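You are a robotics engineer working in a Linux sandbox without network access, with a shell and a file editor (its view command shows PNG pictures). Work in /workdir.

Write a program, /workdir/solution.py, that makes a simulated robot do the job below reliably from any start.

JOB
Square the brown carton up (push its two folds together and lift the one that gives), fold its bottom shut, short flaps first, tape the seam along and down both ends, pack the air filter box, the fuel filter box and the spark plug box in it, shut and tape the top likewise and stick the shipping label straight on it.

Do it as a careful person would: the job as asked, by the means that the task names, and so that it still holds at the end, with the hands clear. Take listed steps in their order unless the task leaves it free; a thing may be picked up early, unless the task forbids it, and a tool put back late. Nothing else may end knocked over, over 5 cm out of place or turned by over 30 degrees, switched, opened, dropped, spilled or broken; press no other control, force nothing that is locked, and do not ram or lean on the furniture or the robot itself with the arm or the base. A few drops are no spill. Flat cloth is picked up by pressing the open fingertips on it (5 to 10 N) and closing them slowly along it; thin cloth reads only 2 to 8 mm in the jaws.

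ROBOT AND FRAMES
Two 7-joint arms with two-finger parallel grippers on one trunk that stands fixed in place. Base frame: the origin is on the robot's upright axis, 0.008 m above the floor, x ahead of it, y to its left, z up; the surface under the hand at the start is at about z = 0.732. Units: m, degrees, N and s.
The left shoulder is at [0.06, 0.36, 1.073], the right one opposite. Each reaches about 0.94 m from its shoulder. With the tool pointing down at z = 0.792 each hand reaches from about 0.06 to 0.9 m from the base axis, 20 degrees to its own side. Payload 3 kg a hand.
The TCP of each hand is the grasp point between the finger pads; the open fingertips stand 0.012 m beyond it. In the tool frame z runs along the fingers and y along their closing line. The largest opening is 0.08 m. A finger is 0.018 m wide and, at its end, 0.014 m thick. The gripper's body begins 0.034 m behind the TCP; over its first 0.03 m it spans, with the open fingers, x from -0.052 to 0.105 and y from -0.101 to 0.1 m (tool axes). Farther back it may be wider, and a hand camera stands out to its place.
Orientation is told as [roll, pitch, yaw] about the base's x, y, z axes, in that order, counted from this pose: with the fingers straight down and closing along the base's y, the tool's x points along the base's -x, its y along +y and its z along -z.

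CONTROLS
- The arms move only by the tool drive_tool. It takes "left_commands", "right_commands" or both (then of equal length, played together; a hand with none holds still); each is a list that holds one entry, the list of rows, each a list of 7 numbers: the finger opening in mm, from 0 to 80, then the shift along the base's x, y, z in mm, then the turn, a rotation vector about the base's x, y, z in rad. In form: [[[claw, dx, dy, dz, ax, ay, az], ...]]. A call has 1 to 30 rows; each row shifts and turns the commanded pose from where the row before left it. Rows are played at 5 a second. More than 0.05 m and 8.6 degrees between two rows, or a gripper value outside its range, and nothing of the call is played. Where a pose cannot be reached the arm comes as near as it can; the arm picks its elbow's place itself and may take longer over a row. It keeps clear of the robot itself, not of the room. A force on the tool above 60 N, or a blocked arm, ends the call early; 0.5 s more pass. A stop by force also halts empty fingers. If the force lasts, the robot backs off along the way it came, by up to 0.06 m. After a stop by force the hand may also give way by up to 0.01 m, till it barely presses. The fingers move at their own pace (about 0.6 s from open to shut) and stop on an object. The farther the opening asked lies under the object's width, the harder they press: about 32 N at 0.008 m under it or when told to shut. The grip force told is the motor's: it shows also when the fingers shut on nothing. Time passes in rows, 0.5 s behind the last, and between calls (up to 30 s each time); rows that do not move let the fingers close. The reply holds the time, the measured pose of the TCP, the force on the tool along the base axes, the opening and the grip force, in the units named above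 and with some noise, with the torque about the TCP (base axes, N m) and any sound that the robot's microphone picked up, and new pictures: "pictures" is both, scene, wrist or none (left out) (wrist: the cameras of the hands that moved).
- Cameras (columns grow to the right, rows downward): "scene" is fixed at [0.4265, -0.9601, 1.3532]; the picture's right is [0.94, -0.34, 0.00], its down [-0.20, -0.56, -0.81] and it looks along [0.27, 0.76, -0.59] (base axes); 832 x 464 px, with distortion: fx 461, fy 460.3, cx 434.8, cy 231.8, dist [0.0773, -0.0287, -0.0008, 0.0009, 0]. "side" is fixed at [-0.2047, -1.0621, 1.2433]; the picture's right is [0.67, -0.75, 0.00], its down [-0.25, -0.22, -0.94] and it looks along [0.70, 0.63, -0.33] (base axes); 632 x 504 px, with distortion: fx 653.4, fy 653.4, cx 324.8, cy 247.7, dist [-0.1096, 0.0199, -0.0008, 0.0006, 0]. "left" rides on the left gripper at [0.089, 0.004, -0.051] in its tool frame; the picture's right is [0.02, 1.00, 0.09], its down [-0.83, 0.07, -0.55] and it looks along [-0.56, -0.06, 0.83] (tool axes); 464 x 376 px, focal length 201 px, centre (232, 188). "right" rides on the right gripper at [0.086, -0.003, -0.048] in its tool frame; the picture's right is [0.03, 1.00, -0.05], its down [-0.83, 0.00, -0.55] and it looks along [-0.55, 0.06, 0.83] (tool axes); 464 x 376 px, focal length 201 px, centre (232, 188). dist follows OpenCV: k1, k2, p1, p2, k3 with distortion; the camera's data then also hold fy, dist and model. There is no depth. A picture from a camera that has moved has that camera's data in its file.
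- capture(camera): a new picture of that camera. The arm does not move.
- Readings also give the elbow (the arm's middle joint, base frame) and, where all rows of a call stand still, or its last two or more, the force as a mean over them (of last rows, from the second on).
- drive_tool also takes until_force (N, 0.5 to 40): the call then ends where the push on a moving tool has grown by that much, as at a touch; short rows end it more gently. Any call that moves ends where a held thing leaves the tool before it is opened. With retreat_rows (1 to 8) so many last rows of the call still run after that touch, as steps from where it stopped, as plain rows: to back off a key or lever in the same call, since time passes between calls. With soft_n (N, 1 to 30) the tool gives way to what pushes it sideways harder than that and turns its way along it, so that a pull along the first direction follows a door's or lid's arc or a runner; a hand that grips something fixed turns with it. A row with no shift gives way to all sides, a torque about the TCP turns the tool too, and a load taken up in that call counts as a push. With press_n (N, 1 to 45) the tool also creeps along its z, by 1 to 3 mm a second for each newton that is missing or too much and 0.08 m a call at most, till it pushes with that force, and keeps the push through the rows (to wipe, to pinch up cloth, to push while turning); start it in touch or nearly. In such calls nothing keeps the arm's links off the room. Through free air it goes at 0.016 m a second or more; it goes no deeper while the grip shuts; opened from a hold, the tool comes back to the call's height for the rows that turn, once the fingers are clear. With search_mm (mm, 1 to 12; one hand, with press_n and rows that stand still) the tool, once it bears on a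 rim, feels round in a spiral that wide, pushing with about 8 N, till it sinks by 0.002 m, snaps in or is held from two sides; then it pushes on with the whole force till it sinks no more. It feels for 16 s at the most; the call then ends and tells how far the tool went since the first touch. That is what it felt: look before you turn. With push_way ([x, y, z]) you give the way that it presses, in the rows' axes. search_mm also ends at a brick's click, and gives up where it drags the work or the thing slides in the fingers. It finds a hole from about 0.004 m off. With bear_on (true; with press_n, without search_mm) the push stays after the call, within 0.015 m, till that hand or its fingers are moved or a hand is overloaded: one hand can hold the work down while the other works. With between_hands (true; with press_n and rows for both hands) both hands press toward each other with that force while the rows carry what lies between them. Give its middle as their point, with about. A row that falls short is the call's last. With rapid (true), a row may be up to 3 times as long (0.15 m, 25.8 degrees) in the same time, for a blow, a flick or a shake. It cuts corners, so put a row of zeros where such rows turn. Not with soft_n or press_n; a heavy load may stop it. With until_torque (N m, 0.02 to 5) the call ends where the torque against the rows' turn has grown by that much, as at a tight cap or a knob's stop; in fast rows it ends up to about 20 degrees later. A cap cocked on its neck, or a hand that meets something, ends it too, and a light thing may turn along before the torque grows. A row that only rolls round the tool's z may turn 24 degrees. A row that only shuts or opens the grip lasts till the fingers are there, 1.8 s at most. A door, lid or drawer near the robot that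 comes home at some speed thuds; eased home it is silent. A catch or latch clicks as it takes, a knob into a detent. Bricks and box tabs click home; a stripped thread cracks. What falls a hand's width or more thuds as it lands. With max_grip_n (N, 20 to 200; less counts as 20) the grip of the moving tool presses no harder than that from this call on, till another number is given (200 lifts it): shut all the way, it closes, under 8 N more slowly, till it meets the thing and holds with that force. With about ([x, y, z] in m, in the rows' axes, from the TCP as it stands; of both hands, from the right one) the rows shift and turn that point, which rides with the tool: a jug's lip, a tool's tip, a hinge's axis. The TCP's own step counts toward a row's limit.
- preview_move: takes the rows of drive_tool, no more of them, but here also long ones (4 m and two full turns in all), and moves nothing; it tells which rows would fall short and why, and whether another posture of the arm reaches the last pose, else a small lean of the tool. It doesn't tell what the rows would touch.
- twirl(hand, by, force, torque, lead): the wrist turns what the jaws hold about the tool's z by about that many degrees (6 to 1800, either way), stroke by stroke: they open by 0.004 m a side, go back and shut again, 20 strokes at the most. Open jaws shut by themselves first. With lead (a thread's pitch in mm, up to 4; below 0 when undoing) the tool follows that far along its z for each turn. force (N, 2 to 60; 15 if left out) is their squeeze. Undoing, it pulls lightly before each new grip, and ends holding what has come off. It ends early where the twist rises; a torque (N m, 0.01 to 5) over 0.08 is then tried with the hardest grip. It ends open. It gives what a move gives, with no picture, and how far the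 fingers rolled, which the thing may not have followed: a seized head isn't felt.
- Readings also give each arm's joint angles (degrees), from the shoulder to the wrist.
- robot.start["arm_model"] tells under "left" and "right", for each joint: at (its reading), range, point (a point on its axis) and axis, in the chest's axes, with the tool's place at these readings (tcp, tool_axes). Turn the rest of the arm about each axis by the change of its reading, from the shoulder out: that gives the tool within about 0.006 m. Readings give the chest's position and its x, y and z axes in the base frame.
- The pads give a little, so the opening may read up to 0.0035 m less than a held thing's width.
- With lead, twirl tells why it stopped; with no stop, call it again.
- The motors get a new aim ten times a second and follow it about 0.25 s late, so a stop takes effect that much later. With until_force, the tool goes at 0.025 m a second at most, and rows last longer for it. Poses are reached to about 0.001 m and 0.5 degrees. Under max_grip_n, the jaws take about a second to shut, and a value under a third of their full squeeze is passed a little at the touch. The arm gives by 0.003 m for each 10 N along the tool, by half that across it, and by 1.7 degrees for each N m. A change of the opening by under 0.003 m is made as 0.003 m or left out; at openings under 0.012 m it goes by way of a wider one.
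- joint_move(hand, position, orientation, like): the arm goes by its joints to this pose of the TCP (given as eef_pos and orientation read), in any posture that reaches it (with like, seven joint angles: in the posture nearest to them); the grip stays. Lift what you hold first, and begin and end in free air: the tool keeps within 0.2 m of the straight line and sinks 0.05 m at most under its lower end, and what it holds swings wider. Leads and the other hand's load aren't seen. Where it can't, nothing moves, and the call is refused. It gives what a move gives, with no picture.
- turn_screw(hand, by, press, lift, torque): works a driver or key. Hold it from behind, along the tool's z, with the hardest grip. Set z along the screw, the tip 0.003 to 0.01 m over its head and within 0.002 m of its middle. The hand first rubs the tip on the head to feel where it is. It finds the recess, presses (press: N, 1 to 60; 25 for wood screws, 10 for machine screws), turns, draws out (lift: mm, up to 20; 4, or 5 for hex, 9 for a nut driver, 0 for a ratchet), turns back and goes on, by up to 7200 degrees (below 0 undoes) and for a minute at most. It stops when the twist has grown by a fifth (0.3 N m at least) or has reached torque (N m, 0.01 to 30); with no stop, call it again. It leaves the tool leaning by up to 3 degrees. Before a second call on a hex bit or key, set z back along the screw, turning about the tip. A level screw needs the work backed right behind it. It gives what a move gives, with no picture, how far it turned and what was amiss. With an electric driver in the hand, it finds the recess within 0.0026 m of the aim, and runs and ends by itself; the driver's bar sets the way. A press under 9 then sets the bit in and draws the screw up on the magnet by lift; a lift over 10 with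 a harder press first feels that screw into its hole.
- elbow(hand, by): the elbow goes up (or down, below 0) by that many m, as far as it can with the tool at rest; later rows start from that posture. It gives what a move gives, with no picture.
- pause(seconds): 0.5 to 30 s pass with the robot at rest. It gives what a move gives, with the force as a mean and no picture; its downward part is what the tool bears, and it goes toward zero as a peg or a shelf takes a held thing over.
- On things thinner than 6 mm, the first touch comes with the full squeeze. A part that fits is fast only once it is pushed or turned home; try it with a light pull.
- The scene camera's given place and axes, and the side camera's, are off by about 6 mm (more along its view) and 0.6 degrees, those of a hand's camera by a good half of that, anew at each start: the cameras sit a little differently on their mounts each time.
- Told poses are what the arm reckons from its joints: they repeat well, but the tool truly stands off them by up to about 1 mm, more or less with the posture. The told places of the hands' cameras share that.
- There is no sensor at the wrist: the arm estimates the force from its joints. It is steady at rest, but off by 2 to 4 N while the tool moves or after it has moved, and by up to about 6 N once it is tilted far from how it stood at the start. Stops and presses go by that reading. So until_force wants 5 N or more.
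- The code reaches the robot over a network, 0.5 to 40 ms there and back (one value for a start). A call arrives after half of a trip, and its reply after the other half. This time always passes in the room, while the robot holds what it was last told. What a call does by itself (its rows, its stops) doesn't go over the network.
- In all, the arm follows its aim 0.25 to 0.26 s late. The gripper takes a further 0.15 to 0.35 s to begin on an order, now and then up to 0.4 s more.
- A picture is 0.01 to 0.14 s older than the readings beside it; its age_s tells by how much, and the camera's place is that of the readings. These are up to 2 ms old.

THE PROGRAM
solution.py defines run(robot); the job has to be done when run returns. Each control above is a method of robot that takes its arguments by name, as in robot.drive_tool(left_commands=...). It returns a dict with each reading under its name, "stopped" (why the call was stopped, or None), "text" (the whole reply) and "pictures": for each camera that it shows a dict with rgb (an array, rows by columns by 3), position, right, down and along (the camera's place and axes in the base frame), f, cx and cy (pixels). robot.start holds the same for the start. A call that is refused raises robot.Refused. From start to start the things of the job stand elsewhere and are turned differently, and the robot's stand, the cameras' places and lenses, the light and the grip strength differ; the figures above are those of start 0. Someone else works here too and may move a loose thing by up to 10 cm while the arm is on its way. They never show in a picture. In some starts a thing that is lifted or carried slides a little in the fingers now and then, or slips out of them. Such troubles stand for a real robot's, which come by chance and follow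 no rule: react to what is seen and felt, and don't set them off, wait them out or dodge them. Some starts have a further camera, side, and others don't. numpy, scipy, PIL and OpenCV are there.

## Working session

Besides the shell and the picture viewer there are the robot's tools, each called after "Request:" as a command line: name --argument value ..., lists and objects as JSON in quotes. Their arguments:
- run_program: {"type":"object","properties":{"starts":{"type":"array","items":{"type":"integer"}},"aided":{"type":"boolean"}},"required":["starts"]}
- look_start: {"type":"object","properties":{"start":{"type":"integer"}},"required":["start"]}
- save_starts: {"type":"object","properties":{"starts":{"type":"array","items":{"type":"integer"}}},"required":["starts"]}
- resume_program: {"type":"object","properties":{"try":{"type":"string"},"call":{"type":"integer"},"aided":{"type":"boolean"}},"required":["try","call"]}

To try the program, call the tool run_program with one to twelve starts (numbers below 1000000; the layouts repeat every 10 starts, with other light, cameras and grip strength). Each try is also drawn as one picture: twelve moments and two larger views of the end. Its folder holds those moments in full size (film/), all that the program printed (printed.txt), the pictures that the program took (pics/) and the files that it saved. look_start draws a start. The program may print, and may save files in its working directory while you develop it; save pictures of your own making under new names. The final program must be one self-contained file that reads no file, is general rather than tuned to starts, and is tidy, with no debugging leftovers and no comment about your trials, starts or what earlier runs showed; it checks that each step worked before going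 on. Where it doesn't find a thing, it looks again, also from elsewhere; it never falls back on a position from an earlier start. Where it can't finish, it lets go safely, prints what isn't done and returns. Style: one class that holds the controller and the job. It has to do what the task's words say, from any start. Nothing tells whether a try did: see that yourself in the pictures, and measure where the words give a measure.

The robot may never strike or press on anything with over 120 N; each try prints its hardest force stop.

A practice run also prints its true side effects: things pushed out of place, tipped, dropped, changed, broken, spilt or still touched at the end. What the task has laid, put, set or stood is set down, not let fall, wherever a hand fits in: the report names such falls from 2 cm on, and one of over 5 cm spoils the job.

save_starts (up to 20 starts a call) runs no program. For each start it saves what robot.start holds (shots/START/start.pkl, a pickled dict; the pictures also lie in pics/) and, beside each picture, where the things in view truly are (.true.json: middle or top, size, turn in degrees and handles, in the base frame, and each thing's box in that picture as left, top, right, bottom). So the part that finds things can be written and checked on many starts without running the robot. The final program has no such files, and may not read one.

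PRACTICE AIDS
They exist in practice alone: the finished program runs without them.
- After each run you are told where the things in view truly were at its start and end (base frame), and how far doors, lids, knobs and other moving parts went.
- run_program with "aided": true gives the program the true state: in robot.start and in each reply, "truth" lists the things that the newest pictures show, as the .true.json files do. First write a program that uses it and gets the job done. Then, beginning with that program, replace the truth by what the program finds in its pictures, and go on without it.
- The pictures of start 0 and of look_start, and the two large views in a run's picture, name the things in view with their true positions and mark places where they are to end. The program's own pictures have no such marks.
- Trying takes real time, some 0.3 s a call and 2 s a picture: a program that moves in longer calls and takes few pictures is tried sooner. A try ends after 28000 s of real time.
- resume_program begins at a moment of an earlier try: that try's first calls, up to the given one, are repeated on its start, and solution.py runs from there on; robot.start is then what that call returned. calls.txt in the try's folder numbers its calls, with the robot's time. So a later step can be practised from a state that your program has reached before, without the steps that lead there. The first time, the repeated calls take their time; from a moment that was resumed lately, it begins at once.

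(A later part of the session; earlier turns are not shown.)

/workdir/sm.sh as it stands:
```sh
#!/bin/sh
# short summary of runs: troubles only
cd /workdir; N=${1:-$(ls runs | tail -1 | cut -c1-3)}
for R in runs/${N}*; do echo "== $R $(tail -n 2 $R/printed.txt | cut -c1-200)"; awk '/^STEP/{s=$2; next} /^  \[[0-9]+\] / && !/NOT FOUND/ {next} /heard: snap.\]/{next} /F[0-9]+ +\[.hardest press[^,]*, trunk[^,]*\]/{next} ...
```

Request:
run_program --starts '[120,121,122,123,124,125,126,127,128,129]' --aided true

```text
start 120: the program ran to its end; ended at 1473 s after 683 calls; force stops 0; side effects: none; picture: runs/123_start120/film.png
truly, at the start (base frame, m): brown carton middle [0.66, -0.335, 0.734], turned -97.0 degrees; air filter box middle [0.63, -0.12, 0.751], turned -107.0 degrees; brown carton inside top [0.615, -0.33, 0.81], turned -97.0 degrees; fuel filter box middle [0.738, -0.162, 0.751], turned 170.0 degrees; spark plug box middle [0.693, 0.0, 0.745], turned 77.0 degrees; shipping label middle [0.796, -0.023, 0.807], turned -119.0 degrees; brown carton front bottom flap middle [0.571, -0.324, 0.734], turned to 0.0 degrees (shut 90.0, open 0.0); brown carton left bottom flap middle [0.58, -0.29, 0.74], turned to 0.0 degrees (shut 90.0, open 0.0); brown carton back bottom flap middle [0.553, -0.473, 0.743], turned to 0.0 degrees (shut 90.0, open 0.0); brown carton right bottom flap middle [0.552, -0.508, 0.736], turned to -0.0 degrees (shut 90.0, open 0.0); brown carton left wall middle [0.664, -0.301, 0.74], turned to 2.0 degrees (shut 90.0, open 0.0); brown carton back wall middle [0.641, -0.484, 0.743], turned to 178.0 degrees (shut 90.0, open 0.0); brown carton right wall middle [0.636, -0.519, 0.736], turned to 2.0 degrees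 (shut 90.0, open 0.0); brown carton left top flap middle [0.748, -0.311, 0.74], turned to 0.0 degrees (shut 90.0, open 0.0); brown carton front top flap middle [0.748, -0.347, 0.734], turned to 0.0 degrees (shut 90.0, open 0.0); brown carton back top flap middle [0.729, -0.495, 0.743], turned to 0.0 degrees (shut 90.0, open 0.0)
truly, at the end (base frame, m): brown carton middle [0.63, -0.239, 0.784], turned 176.0 degrees; air filter box middle [0.638, -0.178, 0.754], turned -93.0 degrees; brown carton inside top [0.634, -0.163, 0.74], turned 176.0 degrees; fuel filter box middle [0.641, -0.147, 0.792], turned -94.0 degrees; spark plug box middle [0.584, -0.144, 0.752], turned 86.0 degrees; shipping label middle [0.631, -0.138, 0.837], turned -94.0 degrees; brown carton front top flap middle [0.632, -0.201, 0.835], turned to 90.4 degrees (shut 90.0, open 0.0); brown carton right top flap middle [0.559, -0.157, 0.828], turned to 94.4 degrees (shut 90.0, open 0.0); brown carton right wall middle [0.521, -0.155, 0.784], turned to 88.6 degrees (shut 90.0, open 0.0); brown carton back top flap middle [0.633, -0.124, 0.835], turned to 90.5 degrees (shut 90.0, open 0.0); brown carton right bottom flap middle [0.559, -0.157, 0.737], turned to 89.7 degrees (shut 90.0, open 0.0); brown carton left top flap middle [0.706, -0.168, 0.83], turned to 91.8 degrees (shut 90.0, open 0.0); brown carton front bottom flap middle [0.632, -0.201, 0.734], turned to 90.0 degrees (shut 90.0, open 0.0)
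truly, parts that move: brown carton front bottom flap turns from 90 (shut) to 0 (open) degrees: 0 at the start, -88.6 to 90.5 on the way, 90 at the end; brown carton left bottom flap turns from 90 (shut) to 0 (open) degrees: 0 at the start, 0 to 154.5 on the way, 91 at the end; brown carton back bottom flap turns from 90 (shut) to 0 (open) degrees: 0 at the start, -88.4 to 90.4 on the way, 90 at the end; brown carton right bottom flap turns from 90 (shut) to 0 (open) degrees: -0 at the start, -0 to 149.4 on the way, 89.7 at the end; brown carton left wall turns from 90 (shut) to 0 (open) degrees: 2 at the start, 2 to 135 on the way, 88.6 at the end; brown carton back wall turns from 90 (shut) to 0 (open) degrees: 178 at the start, 45 to 178 on the way, 91.4 at the end; brown carton right wall turns from 90 (shut) to 0 (open) degrees: 2 at the start, 2 to 135 on the way, 88.6 at the end; brown carton left top flap turns from 90 (shut) to 0 (open) degrees: 0 at the start, -2.4 to 146.4 on the way, 91.8 at the end

start 121: the program ran to its end; ended at 1596 s after 779 calls; force stops 1, the hardest at 65 N; side effects: none; picture: runs/123_start121/film.png
truly, at the start (base frame, m): brown carton middle [0.755, -0.373, 0.745], turned -107.0 degrees; air filter box middle [0.618, -0.2, 0.762], turned 130.0 degrees; brown carton inside top [0.712, -0.36, 0.822], turned -107.0 degrees; fuel filter box middle [0.798, -0.079, 0.762], turned -23.0 degrees; spark plug box middle [0.736, -0.164, 0.757], turned -96.0 degrees; shipping label middle [0.918, -0.123, 0.819], turned -97.0 degrees; brown carton back bottom flap middle [0.625, -0.49, 0.754], turned to 0.0 degrees (shut 90.0, open 0.0); brown carton right bottom flap middle [0.619, -0.524, 0.748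], turned to -0.0 degrees (shut 90.0, open 0.0); brown carton front bottom flap middle [0.67, -0.347, 0.745], turned to 0.0 degrees (shut 90.0, open 0.0); brown carton left bottom flap middle [0.684, -0.314, 0.752], turned to 0.0 degrees (shut 90.0, open 0.0); label feeder middle [0.944, -0.126, 0.781], turned -97.0 degrees; brown carton back wall middle [0.71, -0.516, 0.754], turned to 178.0 degrees (shut 90.0, open 0.0); brown carton right wall middle [0.7, -0.55, 0.748], turned to 2.0 degrees (shut 90.0, open 0.0); brown carton left wall middle [0.765, -0.34, 0.752], turned to 2.0 degrees (shut 90.0, open 0.0); brown carton back top flap middle [0.795, -0.543, 0.754], turned to 0.0 degrees (shut 90.0, open 0.0); brown carton right top flap middle [0.781, -0.575, 0.748], turned to -0.0 degrees (shut 90.0, open 0.0)
truly, at the end (base frame, m): brown carton middle [0.658, -0.198, 0.796], turned 171.0 degrees; air filter box middle [0.671, -0.138, 0.766], turned 81.0 degrees; fuel filter box middle [0.679, -0.107, 0.803], turned 80.0 degrees; spark plug box middle [0.612, -0.128, 0.764], turned 80.0 degrees; shipping label middle [0.918, -0.123, 0.819], turned -97.0 degrees; brown carton left top flap middle [0.741, -0.134, 0.841], turned to 93.1 degrees (shut 90.0, open 0.0); brown carton front top flap middle [0.664, -0.16, 0.846], turned to 90.4 degrees (shut 90.0, open 0.0); brown carton back top flap middle [0.672, -0.083, 0.846], turned to 90.6 degrees (shut 90.0, open 0.0); brown carton left wall middle [0.779, -0.139, 0.796], turned to 88.3 degrees (shut 90.0, open 0.0); brown carton right top flap middle [0.595, -0.109, 0.838], turned to 97.7 degrees (shut 90.0, open 0.0); brown carton back wall middle [0.678, -0.046, 0.796], turned to 91.7 degrees (shut 90.0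, open 0.0); brown carton left bottom flap middle [0.741, -0.134, 0.75], turned to 91.6 degrees (shut 90.0, open 0.0); brown carton front bottom flap middle [0.664, -0.16, 0.745], turned to 90.0 degrees (shut 90.0, open 0.0); brown carton back bottom flap middle [0.672, -0.083, 0.745], turned to 90.0 degrees (shut 90.0, open 0.0); brown carton right wall middle [0.558, -0.104, 0.796], turned to 88.3 degrees (shut 90.0, open 0.0); label feeder middle [0.944, -0.126, 0.781], turned -97.0 degrees
truly, parts that move: brown carton back bottom flap turns from 90 (shut) to 0 (open) degrees: 0 at the start, -88.1 to 90.4 on the way, 90 at the end; brown carton right bottom flap turns from 90 (shut) to 0 (open) degrees: -0 at the start, -0 to 149.6 on the way, 89.7 at the end; brown carton front bottom flap turns from 90 (shut) to 0 (open) degrees: 0 at the start, -88.1 to 90.5 on the way, 90 at the end; brown carton left bottom flap turns from 90 (shut) to 0 (open) degrees: 0 at the start, 0 to 155.7 on the way, 91.6 at the end; brown carton back wall turns from 90 (shut) to 0 (open) degrees: 178 at the start, 45 to 178 on the way, 91.7 at the end; brown carton right wall turns from 90 (shut) to 0 (open) degrees: 2 at the start, 2 to 135 on the way, 88.3 at the end; brown carton left wall turns from 90 (shut) to 0 (open) degrees: 2 at the start, 2 to 135 on the way, 88.3 at the end; brown carton back top flap turns from 90 (shut) to 0 (open) degrees: 0 at the start, -87.7 to 90.8 on the way, 90.6 at the end

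start 122: the program ran to its end; ended at 1315 s after 605 calls; force stops 0; side effects: none; picture: runs/123_start122/film.png
truly, at the start (base frame, m): brown carton middle [0.738, -0.038, 0.744], turned -107.0 degrees; air filter box middle [0.62, 0.221, 0.761], turned 145.0 degrees; brown carton inside top [0.695, -0.026, 0.821], turned -107.0 degrees; fuel filter box middle [0.765, 0.164, 0.761], turned 137.0 degrees; spark plug box middle [0.752, 0.316, 0.756], turned 100.0 degrees; shipping label middle [0.933, 0.18, 0.817], turned -78.0 degrees; brown carton back bottom flap middle [0.609, -0.156, 0.753], turned to 0.0 degrees (shut 90.0, open 0.0); brown carton right bottom flap middle [0.603, -0.191, 0.747], turned to -0.0 degrees (shut 90.0, open 0.0); brown carton back wall middle [0.694, -0.182, 0.753], turned to 178.0 degrees (shut 90.0, open 0.0); brown carton right wall middle [0.684, -0.216, 0.747], turned to 2.0 degrees (shut 90.0, open 0.0); brown carton front bottom flap middle [0.653, -0.013, 0.744], turned to 0.0 degrees (shut 90.0, open 0.0); brown carton left bottom flap middle [0.667, 0.02, 0.751], turned to 0.0 degrees (shut 90.0, open 0.0); brown carton back top flap middle [0.779, -0.208, 0.753], turned to 0.0 degrees (shut 90.0, open 0.0); brown carton right top flap middle [0.765, -0.24, 0.747], turned to -0.0 degrees (shut 90.0, open 0.0); brown carton left wall middle [0.748, -0.005, 0.751], turned to 2.0 degrees (shut 90.0, open 0.0)
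truly, at the end (base frame, m): brown carton middle [0.662, -0.101, 0.795], turned 166.0 degrees; air filter box middle [0.679, -0.042, 0.765], turned -104.0 degrees; brown carton inside top [0.681, -0.027, 0.75], turned 166.0 degrees; fuel filter box middle [0.681, -0.044, 0.803], turned 77.0 degrees; spark plug box middle [0.62, -0.027, 0.763], turned -106.0 degrees; shipping label middle [0.681, -0.001, 0.847], turned -104.0 degrees
truly, parts that move: brown carton back bottom flap turns from 90 (shut) to 0 (open) degrees: 0 at the start, -88.3 to 90.4 on the way, 90 at the end; brown carton right bottom flap turns from 90 (shut) to 0 (open) degrees: -0 at the start, -0 to 147.8 on the way, 89.7 at the end; brown carton back wall turns from 90 (shut) to 0 (open) degrees: 178 at the start, 45 to 178 on the way, 92.4 at the end; brown carton right wall turns from 90 (shut) to 0 (open) degrees: 2 at the start, 2 to 135 on the way, 87.6 at the end; brown carton front bottom flap turns from 90 (shut) to 0 (open) degrees: 0 at the start, -88.4 to 90.5 on the way, 90 at the end; brown carton left bottom flap turns from 90 (shut) to 0 (open) degrees: 0 at the start, 0 to 156.4 on the way, 92.1 at the end; brown carton back top flap turns from 90 (shut) to 0 (open) degrees: 0 at the start, -86.7 to 90.4 on the way, 90.4 at the end; brown carton right top flap turns from 90 (shut) to 0 (open) degrees: -0 at the start, -0 to 153 on the way, 93 at the end

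start 123: the program ran to its end; ended at 1314 s after 595 calls; force stops 0; side effects: none; picture: runs/123_start123/film.png
truly, at the start (base frame, m): brown carton middle [0.74, 0.001, 0.749], turned -104.0 degrees; air filter box middle [0.659, 0.205, 0.767], turned -112.0 degrees; brown carton inside top [0.696, 0.012, 0.825], turned -104.0 degrees; fuel filter box middle [0.793, 0.19, 0.767], turned 109.0 degrees; spark plug box middle [0.747, 0.299, 0.761], turned 175.0 degrees; shipping label middle [0.91, 0.198, 0.822], turned -93.0 degrees; brown carton right bottom flap middle [0.613, -0.159, 0.751], turned to -0.0 degrees (shut 90.0, open 0.0); brown carton back bottom flap middle [0.618, -0.124, 0.758], turned to 0.0 degrees (shut 90.0, open 0.0); brown carton back wall middle [0.704, -0.145, 0.758], turned to 178.0 degrees (shut 90.0, open 0.0); brown carton back top flap middle [0.79, -0.166, 0.758], turned to 0.0 degrees (shut 90.0, open 0.0); brown carton front bottom flap middle [0.653, 0.022, 0.749], turned to 0.0 degrees (shut 90.0, open 0.0); brown carton left bottom flap middle [0.665, 0.055, 0.755], turned to 0.0 degrees (shut 90.0, open 0.0); brown carton left wall middle [0.748, 0.035, 0.755], turned to 2.0 degrees (shut 90.0, open 0.0); brown carton front top flap middle [0.826, -0.02, 0.749], turned to 0.0 degrees (shut 90.0, open 0.0); brown carton left top flap middle [0.83, 0.015, 0.755], turned to 0.0 degrees (shut 90.0, open 0.0); red tape gun middle [0.785, -0.507, 0.776], turned 9.0 degrees
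truly, at the end (base frame, m): brown carton middle [0.652, -0.155, 0.799], turned 165.0 degrees; air filter box middle [0.671, -0.093, 0.771], turned 76.0 degrees; brown carton inside top [0.671, -0.081, 0.755], turned 165.0 degrees; fuel filter box middle [0.67, -0.098, 0.811], turned 75.0 degrees; spark plug box middle [0.609, -0.082, 0.768], turned 76.0 degrees; shipping label middle [0.672, -0.054, 0.852], turned -104.0 degrees; brown carton front top flap middle [0.661, -0.118, 0.85], turned to 90.3 degrees (shut 90.0, open 0.0); brown carton right top flap middle [0.598, -0.06, 0.846], turned to 90.1 degrees (shut 90.0, open 0.0)
truly, parts that move: brown carton right bottom flap turns from 90 (shut) to 0 (open) degrees: -0 at the start, -0 to 152 on the way, 89.7 at the end; brown carton back bottom flap turns from 90 (shut) to 0 (open) degrees: 0 at the start, -87 to 90.4 on the way, 90 at the end; brown carton back wall turns from 90 (shut) to 0 (open) degrees: 178 at the start, 45 to 178 on the way, 92 at the end; brown carton back top flap turns from 90 (shut) to 0 (open) degrees: 0 at the start, -86 to 90.3 on the way, 90.3 at the end; brown carton front bottom flap turns from 90 (shut) to 0 (open) degrees: 0 at the start, -87.9 to 90.4 on the way, 90 at the end; brown carton left bottom flap turns from 90 (shut) to 0 (open) degrees: 0 at the start, 0 to 149.3 on the way, 89.7 at the end; brown carton left wall turns from 90 (shut) to 0 (open) degrees: 2 at the start, 2 to 135 on the way, 88 at the end; brown carton front top flap turns from 90 (shut) to 0 (open) degrees: 0 at the start, -87.1 to 90.4 on the way, 90.3 at the end

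start 124: the program ran to its end; ended at 1251 s after 568 calls; force stops 0; side effects: none; picture: runs/123_start124/film.png
truly, at the start (base frame, m): brown carton middle [0.715, -0.127, 0.746], turned -93.0 degrees; air filter box middle [0.621, 0.074, 0.764], turned 13.0 degrees; brown carton inside top [0.671, -0.124, 0.823], turned -93.0 degrees; fuel filter box middle [0.771, 0.091, 0.764], turned -116.0 degrees; spark plug box middle [0.753, 0.312, 0.758], turned -92.0 degrees; shipping label middle [0.873, 0.174, 0.82], turned -87.0 degrees; brown carton back bottom flap middle [0.619, -0.272, 0.755], turned to 0.0 degrees (shut 90.0, open 0.0); brown carton right bottom flap middle [0.621, -0.307, 0.749], turned to -0.0 degrees (shut 90.0, open 0.0); brown carton back wall middle [0.707, -0.277, 0.755], turned to 178.0 degrees (shut 90.0, open 0.0); brown carton right wall middle [0.705, -0.312, 0.749], turned to 2.0 degrees (shut 90.0, open 0.0); brown carton front bottom flap middle [0.627, -0.122, 0.746], turned to 0.0 degrees (shut 90.0, open 0.0); brown carton left bottom flap middle [0.633, -0.087, 0.753], turned to 0.0 degrees (shut 90.0, open 0.0); brown carton left wall middle [0.717, -0.092, 0.753], turned to 2.0 degrees (shut 90.0, open 0.0); brown carton back top flap middle [0.796, -0.281, 0.755], turned to 0.0 degrees (shut 90.0, open 0.0); label feeder middle [0.899, 0.175, 0.782], turned -87.0 degrees; brown carton right top flap middle [0.79, -0.316, 0.749], turned to -0.0 degrees (shut 90.0, open 0.0)
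truly, at the end (base frame, m): brown carton middle [0.652, -0.085, 0.797], turned 168.0 degrees; air filter box middle [0.667, -0.026, 0.768], turned -101.0 degrees; brown carton inside top [0.667, -0.01, 0.752], turned 168.0 degrees; fuel filter box middle [0.668, -0.025, 0.807], turned 78.0 degrees; spark plug box middle [0.605, -0.011, 0.765], turned 77.0 degrees; shipping label middle [0.667, 0.014, 0.849], turned -101.0 degrees
truly, parts that move: brown carton back bottom flap turns from 90 (shut) to 0 (open) degrees: 0 at the start, -88.6 to 90.4 on the way, 90 at the end; brown carton right bottom flap turns from 90 (shut) to 0 (open) degrees: -0 at the start, -0 to 153.5 on the way, 89.7 at the end; brown carton back wall turns from 90 (shut) to 0 (open) degrees: 178 at the start, 45 to 178 on the way, 92.4 at the end; brown carton right wall turns from 90 (shut) to 0 (open) degrees: 2 at the start, 2 to 135 on the way, 87.6 at the end; brown carton front bottom flap turns from 90 (shut) to 0 (open) degrees: 0 at the start, -87.8 to 90.4 on the way, 90 at the end; brown carton left bottom flap turns from 90 (shut) to 0 (open) degrees: 0 at the start, 0 to 150.5 on the way, 89.7 at the end; brown carton left wall turns from 90 (shut) to 0 (open) degrees: 2 at the start, 2 to 135 on the way, 87.6 at the end; brown carton back top flap turns from 90 (shut) to 0 (open) degrees: 0 at the start, -86.9 to 90.3 on the way, 90.3 at the end

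start 125: the program ran to its end; ended at 1575 s after 763 calls; force stops 0; side effects: none; picture: runs/123_start125/film.png
truly, at the start (base frame, m): brown carton middle [0.7, -0.16, 0.742], turned -59.0 degrees; air filter box middle [0.595, 0.088, 0.761], turned 113.0 degrees; brown carton inside top [0.662, -0.183, 0.818], turned -59.0 degrees; fuel filter box middle [0.834, 0.032, 0.761], turned 166.0 degrees; spark plug box middle [0.685, 0.201, 0.755], turned -113.0 degrees; shipping label middle [0.905, 0.225, 0.815], turned -95.0 degrees; brown carton front bottom flap middle [0.624, -0.206, 0.742], turned to 0.0 degrees (shut 90.0, open 0.0); brown carton left bottom flap middle [0.609, -0.174, 0.748], turned to 0.0 degrees (shut 90.0, open 0.0); brown carton back bottom flap middle [0.701, -0.335, 0.751], turned to 0.0 degrees (shut 90.0, open 0.0); brown carton left wall middle [0.682, -0.13, 0.748], turned to 2.0 degrees (shut 90.0, open 0.0); brown carton right bottom flap middle [0.723, -0.363, 0.744], turned to -0.0 degrees (shut 90.0, open 0.0); brown carton back wall middle [0.777, -0.289, 0.751], turned to 178.0 degrees (shut 90.0, open 0.0); brown carton right wall middle [0.796, -0.319, 0.744], turned to 2.0 degrees (shut 90.0, open 0.0); brown carton left top flap middle [0.755, -0.087, 0.748], turned to 0.0 degrees (shut 90.0, open 0.0); brown carton front top flap middle [0.776, -0.115, 0.742], turned to 0.0 degrees (shut 90.0, open 0.0); brown carton back top flap middle [0.854, -0.243, 0.751], turned to 0.0 degrees (shut 90.0, open 0.0)
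truly, at the end (base frame, m): brown carton middle [0.661, -0.084, 0.792], turned 163.0 degrees; air filter box middle [0.682, -0.021, 0.766], turned -106.0 degrees; brown carton inside top [0.683, -0.01, 0.748], turned 163.0 degrees; fuel filter box middle [0.681, -0.026, 0.809], turned 74.0 degrees; spark plug box middle [0.619, -0.009, 0.762], turned 74.0 degrees; shipping label middle [0.686, 0.016, 0.845], turned -107.0 degrees
truly, parts that move: brown carton front bottom flap turns from 90 (shut) to 0 (open) degrees: 0 at the start, -88.4 to 90.4 on the way, 90 at the end; brown carton left bottom flap turns from 90 (shut) to 0 (open) degrees: 0 at the start, 0 to 150.8 on the way, 89.7 at the end; brown carton back bottom flap turns from 90 (shut) to 0 (open) degrees: 0 at the start, -87.3 to 90.3 on the way, 90 at the end; brown carton left wall turns from 90 (shut) to 0 (open) degrees: 2 at the start, 2 to 134.5 on the way, 87.5 at the end; brown carton right bottom flap turns from 90 (shut) to 0 (open) degrees: -0 at the start, -0 to 148.6 on the way, 89.7 at the end; brown carton back wall turns from 90 (shut) to 0 (open) degrees: 178 at the start, 45.5 to 178 on the way, 92.5 at the end; brown carton right wall turns from 90 (shut) to 0 (open) degrees: 2 at the start, 2 to 134.5 on the way, 87.5 at the end; brown carton left top flap turns from 90 (shut) to 0 (open) degrees: 0 at the start, -2.2 to 149.1 on the way, 90.4 at the end

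start 126: the program ran to its end; ended at 1458 s after 663 calls; force stops 0; side effects: none; picture: runs/123_start126/film.png
truly, at the start (base frame, m): brown carton middle [0.703, -0.138, 0.747], turned -86.0 degrees; air filter box middle [0.68, 0.252, 0.765], turned 167.0 degrees; brown carton inside top [0.658, -0.141, 0.824], turned -86.0 degrees; fuel filter box middle [0.796, 0.106, 0.765], turned 158.0 degrees; spark plug box middle [0.667, 0.139, 0.759], turned 64.0 degrees; shipping label middle [0.857, 0.215, 0.821], turned -113.0 degrees; brown carton back bottom flap middle [0.625, -0.294, 0.756], turned to 0.0 degrees (shut 90.0, open 0.0); brown carton right bottom flap middle [0.631, -0.329, 0.75], turned to -0.0 degrees (shut 90.0, open 0.0); brown carton back wall middle [0.714, -0.287, 0.756], turned to 178.0 degrees (shut 90.0, open 0.0); brown carton front bottom flap middle [0.614, -0.144, 0.747], turned to 0.0 degrees (shut 90.0, open 0.0); brown carton left bottom flap middle [0.616, -0.109, 0.754], turned to 0.0 degrees (shut 90.0, open 0.0); brown carton right wall middle [0.716, -0.323, 0.75], turned to 2.0 degrees (shut 90.0, open 0.0); brown carton left wall middle [0.7, -0.103, 0.754], turned to 2.0 degrees (shut 90.0, open 0.0); brown carton back top flap middle [0.802, -0.281, 0.756], turned to 0.0 degrees (shut 90.0, open 0.0); brown carton right top flap middle [0.801, -0.316, 0.75], turned to -0.0 degrees (shut 90.0, open 0.0); brown carton front top flap middle [0.791, -0.131, 0.747], turned to 0.0 degrees (shut 90.0, open 0.0)
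truly, at the end (base frame, m): brown carton middle [0.647, -0.153, 0.798], turned 168.0 degrees; air filter box middle [0.664, -0.094, 0.769], turned 79.0 degrees; brown carton inside top [0.663, -0.077, 0.753], turned 168.0 degrees; fuel filter box middle [0.666, -0.094, 0.808], turned 78.0 degrees; spark plug box middle [0.604, -0.08, 0.766], turned -101.0 degrees; shipping label middle [0.668, -0.055, 0.854], turned -100.0 degrees; brown carton front top flap middle [0.655, -0.115, 0.851], turned to 86.6 degrees (shut 90.0, open 0.0); brown carton right top flap middle [0.589, -0.061, 0.842], turned to 94.0 degrees (shut 90.0, open 0.0)
truly, parts that move: brown carton back bottom flap turns from 90 (shut) to 0 (open) degrees: 0 at the start, -87.6 to 90.4 on the way, 90 at the end; brown carton right bottom flap turns from 90 (shut) to 0 (open) degrees: -0 at the start, -0 to 145.9 on the way, 89.7 at the end; brown carton back wall turns from 90 (shut) to 0 (open) degrees: 178 at the start, 45 to 178 on the way, 91.5 at the end; brown carton front bottom flap turns from 90 (shut) to 0 (open) degrees: 0 at the start, -87.6 to 90.5 on the way, 90 at the end; brown carton left bottom flap turns from 90 (shut) to 0 (open) degrees: 0 at the start, 0 to 156.2 on the way, 92 at the end; brown carton right wall turns from 90 (shut) to 0 (open) degrees: 2 at the start, 2 to 135 on the way, 88.5 at the end; brown carton left wall turns from 90 (shut) to 0 (open) degrees: 2 at the start, 2 to 135 on the way, 88.5 at the end; brown carton back top flap turns from 90 (shut) to 0 (open) degrees: 0 at the start, -86.9 to 90.4 on the way, 86.8 at the end

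start 127: the program ran to its end; ended at 1407 s after 674 calls; force stops 0; side effects: none; picture: runs/123_start127/film.png
truly, at the start (base frame, m): brown carton middle [0.726, -0.034, 0.739], turned -82.0 degrees; air filter box middle [0.591, 0.195, 0.759], turned 64.0 degrees; brown carton inside top [0.682, -0.04, 0.816], turned -82.0 degrees; fuel filter box middle [0.64, 0.332, 0.759], turned 108.0 degrees; spark plug box middle [0.894, 0.14, 0.752], turned 132.0 degrees; shipping label middle [0.85, 0.282, 0.812], turned -80.0 degrees; brown carton back bottom flap middle [0.659, -0.195, 0.748], turned to 0.0 degrees (shut 90.0, open 0.0); brown carton front bottom flap middle [0.638, -0.047, 0.739], turned to 0.0 degrees (shut 90.0, open 0.0); brown carton left bottom flap middle [0.637, -0.011, 0.746], turned to 0.0 degrees (shut 90.0, open 0.0); brown carton right bottom flap middle [0.668, -0.229, 0.742], turned to -0.0 degrees (shut 90.0, open 0.0); brown carton back wall middle [0.747, -0.182, 0.748], turned to 178.0 degrees (shut 90.0, open 0.0); brown carton left wall middle [0.721, 0.001, 0.746], turned to 2.0 degrees (shut 90.0, open 0.0); brown carton right wall middle [0.752, -0.217, 0.742], turned to 2.0 degrees (shut 90.0, open 0.0); label feeder middle [0.875, 0.287, 0.775], turned -80.0 degrees; brown carton back top flap middle [0.835, -0.17, 0.748], turned to 0.0 degrees (shut 90.0, open 0.0); brown carton left top flap middle [0.805, 0.013, 0.746], turned to 0.0 degrees (shut 90.0, open 0.0)
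truly, at the end (base frame, m): brown carton middle [0.655, -0.079, 0.79], turned 170.0 degrees; air filter box middle [0.669, -0.016, 0.764], turned -99.0 degrees; brown carton inside top [0.668, -0.003, 0.745], turned 170.0 degrees; fuel filter box middle [0.672, -0.016, 0.807], turned 80.0 degrees; spark plug box middle [0.604, -0.009, 0.759], turned 80.0 degrees; shipping label middle [0.667, 0.017, 0.842], turned -99.0 degrees
truly, parts that move: brown carton back bottom flap turns from 90 (shut) to 0 (open) degrees: 0 at the start, -88.6 to 90.4 on the way, 90 at the end; brown carton front bottom flap turns from 90 (shut) to 0 (open) degrees: 0 at the start, -88.7 to 90.5 on the way, 90 at the end; brown carton left bottom flap turns from 90 (shut) to 0 (open) degrees: 0 at the start, 0 to 155.9 on the way, 89.7 at the end; brown carton right bottom flap turns from 90 (shut) to 0 (open) degrees: -0 at the start, -0 to 148.9 on the way, 89.7 at the end; brown carton back wall turns from 90 (shut) to 0 (open) degrees: 178 at the start, 45 to 178 on the way, 91.9 at the end; brown carton left wall turns from 90 (shut) to 0 (open) degrees: 2 at the start, 2 to 135 on the way, 88.1 at the end; brown carton right wall turns from 90 (shut) to 0 (open) degrees: 2 at the start, 2 to 135 on the way, 88.1 at the end; brown carton back top flap turns from 90 (shut) to 0 (open) degrees: 0 at the start, -87.4 to 90.3 on the way, 90.3 at the end

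start 128: the program ran to its end; ended at 1393 s after 652 calls; force stops 0; side effects: none; picture: runs/123_start128/film.png
truly, at the start (base frame, m): brown carton middle [0.662, -0.298, 0.745], turned -68.0 degrees; air filter box middle [0.61, 0.009, 0.763], turned 96.0 degrees; brown carton inside top [0.62, -0.314, 0.822], turned -68.0 degrees; fuel filter box middle [0.884, -0.201, 0.763], turned -73.0 degrees; spark plug box middle [0.716, -0.054, 0.757], turned -37.0 degrees; shipping label middle [0.905, -0.04, 0.819], turned -90.0 degrees; brown carton back bottom flap middle [0.634, -0.47, 0.754], turned to 0.0 degrees (shut 90.0, open 0.0); brown carton right bottom flap middle [0.65, -0.501, 0.748], turned to -0.0 degrees (shut 90.0, open 0.0); brown carton front bottom flap middle [0.579, -0.331, 0.745], turned to 0.0 degrees (shut 90.0, open 0.0); brown carton left bottom flap middle [0.57, -0.297, 0.752], turned to 0.0 degrees (shut 90.0, open 0.0); brown carton back wall middle [0.717, -0.438, 0.754], turned to 178.0 degrees (shut 90.0, open 0.0); red tape gun middle [0.668, -0.672, 0.772], turned 47.0 degrees; brown carton right wall middle [0.729, -0.47, 0.748], turned to 2.0 degrees (shut 90.0, open 0.0); brown carton left wall middle [0.649, -0.265, 0.752], turned to 2.0 degrees (shut 90.0, open 0.0); brown carton back top flap middle [0.799, -0.405, 0.754], turned to 0.0 degrees (shut 90.0, open 0.0); brown carton left top flap middle [0.728, -0.234, 0.752], turned to 0.0 degrees (shut 90.0, open 0.0)
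truly, at the end (base frame, m): brown carton middle [0.625, -0.268, 0.796], turned 163.0 degrees; air filter box middle [0.649, -0.211, 0.766], turned 73.0 degrees; brown carton inside top [0.648, -0.195, 0.751], turned 163.0 degrees; fuel filter box middle [0.658, -0.182, 0.805], turned -107.0 degrees; spark plug box middle [0.592, -0.194, 0.764], turned 71.0 degrees; shipping label middle [0.65, -0.167, 0.848], turned -107.0 degrees; brown carton front top flap middle [0.636, -0.231, 0.846], turned to 90.3 degrees (shut 90.0, open 0.0); brown carton right top flap middle [0.576, -0.172, 0.841], turned to 92.3 degrees (shut 90.0, open 0.0); brown carton right wall middle [0.539, -0.161, 0.796], turned to 88.6 degrees (shut 90.0, open 0.0); brown carton back top flap middle [0.656, -0.157, 0.846], turned to 90.4 degrees (shut 90.0, open 0.0); brown carton left top flap middle [0.716, -0.216, 0.841], turned to 91.7 degrees (shut 90.0, open 0.0); brown carton front bottom flap middle [0.636, -0.231, 0.745], turned to 90.0 degrees (shut 90.0, open 0.0); brown carton right bottom flap middle [0.576, -0.172, 0.749], turned to 89.7 degrees (shut 90.0, open 0.0); red tape gun middle [0.67, -0.672, 0.772], turned 45.0 degrees; brown carton left wall middle [0.753, -0.226, 0.796], turned to 88.6 degrees (shut 90.0, open 0.0); brown carton back wall middle [0.667, -0.12, 0.796], turned to 91.4 degrees (shut 90.0, open 0.0)
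truly, parts that move: brown carton back bottom flap turns from 90 (shut) to 0 (open) degrees: 0 at the start, -88.1 to 90.4 on the way, 90 at the end; brown carton right bottom flap turns from 90 (shut) to 0 (open) degrees: -0 at the start, -0 to 150.6 on the way, 89.7 at the end; brown carton front bottom flap turns from 90 (shut) to 0 (open) degrees: 0 at the start, -88 to 90.4 on the way, 90 at the end; brown carton left bottom flap turns from 90 (shut) to 0 (open) degrees: 0 at the start, 0 to 151.5 on the way, 89.7 at the end; brown carton back wall turns from 90 (shut) to 0 (open) degrees: 178 at the start, 45 to 178 on the way, 91.4 at the end; brown carton right wall turns from 90 (shut) to 0 (open) degrees: 2 at the start, 2 to 135 on the way, 88.6 at the end; brown carton left wall turns from 90 (shut) to 0 (open) degrees: 2 at the start, 2 to 135 on the way, 88.6 at the end; brown carton back top flap turns from 90 (shut) to 0 (open) degrees: 0 at the start, -87.8 to 90.4 on the way, 90.4 at the end

start 129: the program ran to its end; ended at 1330 s after 607 calls; force stops 0; side effects: none; picture: runs/123_start129/film.png
truly, at the start (base frame, m): brown carton middle [0.72, -0.077, 0.74], turned -84.0 degrees; air filter box middle [0.787, 0.089, 0.76], turned 13.0 degrees; brown carton inside top [0.676, -0.082, 0.817], turned -84.0 degrees; fuel filter box middle [0.902, 0.119, 0.76], turned -57.0 degrees; spark plug box middle [0.595, 0.175, 0.753], turned 97.0 degrees; shipping label middle [0.841, 0.239, 0.813], turned -88.0 degrees; brown carton back bottom flap middle [0.647, -0.235, 0.749], turned to 0.0 degrees (shut 90.0, open 0.0); brown carton right bottom flap middle [0.655, -0.27, 0.743], turned to -0.0 degrees (shut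 90.0, open 0.0); label feeder middle [0.867, 0.24, 0.776], turned -88.0 degrees; brown carton back wall middle [0.736, -0.226, 0.749], turned to 178.0 degrees (shut 90.0, open 0.0); brown carton right wall middle [0.739, -0.262, 0.743], turned to 2.0 degrees (shut 90.0, open 0.0); brown carton front bottom flap middle [0.632, -0.086, 0.74], turned to 0.0 degrees (shut 90.0, open 0.0); brown carton back top flap middle [0.824, -0.217, 0.749], turned to 0.0 degrees (shut 90.0, open 0.0); brown carton left bottom flap middle [0.632, -0.051, 0.746], turned to 0.0 degrees (shut 90.0, open 0.0); brown carton right top flap middle [0.824, -0.253, 0.743], turned to -0.0 degrees (shut 90.0, open 0.0); red tape gun middle [0.786, -0.463, 0.767], turned 22.0 degrees
truly, at the end (base frame, m): brown carton middle [0.655, -0.126, 0.791], turned 169.0 degrees; air filter box middle [0.671, -0.062, 0.765], turned -101.0 degrees; brown carton inside top [0.67, -0.051, 0.746], turned 169.0 degrees; fuel filter box middle [0.672, -0.066, 0.808], turned 79.0 degrees; spark plug box middle [0.606, -0.057, 0.76], turned -100.0 degrees; shipping label middle [0.668, -0.026, 0.843], turned -101.0 degrees; brown carton front top flap middle [0.663, -0.089, 0.841], turned to 90.4 degrees (shut 90.0, open 0.0)
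truly, parts that move: brown carton back bottom flap turns from 90 (shut) to 0 (open) degrees: 0 at the start, -87.1 to 90.5 on the way, 90 at the end; brown carton right bottom flap turns from 90 (shut) to 0 (open) degrees: -0 at the start, -0 to 154.9 on the way, 89.7 at the end; brown carton back wall turns from 90 (shut) to 0 (open) degrees: 178 at the start, 45 to 178 on the way, 91.4 at the end; brown carton right wall turns from 90 (shut) to 0 (open) degrees: 2 at the start, 2 to 135 on the way, 88.6 at the end; brown carton front bottom flap turns from 90 (shut) to 0 (open) degrees: 0 at the start, -88.3 to 90.4 on the way, 90 at the end; brown carton back top flap turns from 90 (shut) to 0 (open) degrees: 0 at the start, -86.8 to 90.4 on the way, 90.4 at the end; brown carton left bottom flap turns from 90 (shut) to 0 (open) degrees: 0 at the start, 0 to 149 on the way, 89.7 at the end; brown carton right top flap turns from 90 (shut) to 0 (open) degrees: -0 at the start, -0 to 143.5 on the way, 91 at the end
```

```bash
cd /workdir; ./sm.sh 123 14
```

```text
== runs/123_start120 
22:END (call 683, t 1473, cpu 60)
== runs/123_start121 
17: [552] drive_tool F37 []
17: [553] drive_tool F48 []
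17:tape_seam: the tape does not lie as it should
17: [625] drive_tool F54 []
17: [626] drive_tool F5 stopped in row 4 (right hand): the force on the tool passed its limit at 65 N (the readings are from after the []
17:tape_seam: stopped in row 4 (right hand): the force on the tool passed its limit at 65 N
17:tape_seam: the tape has not taken hold
17: [750] drive_tool F2 ['heard: snap, rip, rip']
17:tape_seam: the tape does not lie as it should
17: [779] drive_tool F3 ['right hand OOR: row 4 (row 4: the arm is stretched; short by 0.008 m and 0.0 degrees)']
17:RuntimeError: the tape does not lie as it should
== runs/123_start122 
22:END (call 605, t 1316, cpu 45)
== runs/123_start123 
12: [388] spark v[388] [0.41, 0.41, 0.27] NOT FOUND
22:END (call 595, t 1314, cpu 49)
== runs/123_start124 
22:END (call 568, t 1252, cpu 41)
== runs/123_start125 
1: [53] drive_tool F2 stopped in row 2 (left hand): the held thing left the tool; the commanded pose is now the measured one []
1:clear_away: it slipped out of the fingers
1: [74] drive_tool F3 stopped in row 2 (left hand): the held thing left the tool; the commanded pose is now the measured one []
1:clear_away: it slipped out of the fingers
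9: [336] drive_tool F21 ['right hand OOR: row 9 (row 9: joint 6 at its end (1 is at the shoulder); short by 0.004 m and 1.0 degrees)']
9: [337] drive_tool F21 ['right hand OOR: row 2 (row 2: joint 6 at its end (1 is at the shoulder); short by 0.006 m and 1.0 degrees)']
17: [579] drive_tool F21 ['right hand OOR: row 1 (row 1: joint 2, 6 at its end (1 is at the shoulder); short by 0.006 m and 1.0 degree']
17:tape_seam: the right hand fell short of its aim
17: [630] drive_tool F21 ['right hand OOR: row 1 (row 1: joint 2, 6 at its end (1 is at the shoulder); short by 0.006 m and 1.0 degree']
17:tape_seam: the right hand fell short of its aim
22:END (call 763, t 1575, cpu 54)
== runs/123_start126 
17: [517] drive_tool F6 ['heard: snap, rip']
17:tape_seam: the tape does not lie as it should
17: [547] drive_tool F2 ['right hand OOR: row 3 (row 3: the arm is stretched; short by 0.007 m and 0.0 degrees)']
22:END (call 663, t 1458, cpu 52)
== runs/123_start127 
1: [95] drive_tool F3 stopped in row 7 (right hand): the held thing left the tool; the commanded pose is now the measured one []
1:clear_away: it slipped out of the fingers
22:END (call 674, t 1407, cpu 79)
== runs/123_start128 
22:END (call 652, t 1393, cpu 52)
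== runs/123_start129 
22:END (call 607, t 1330, cpu 48)
```

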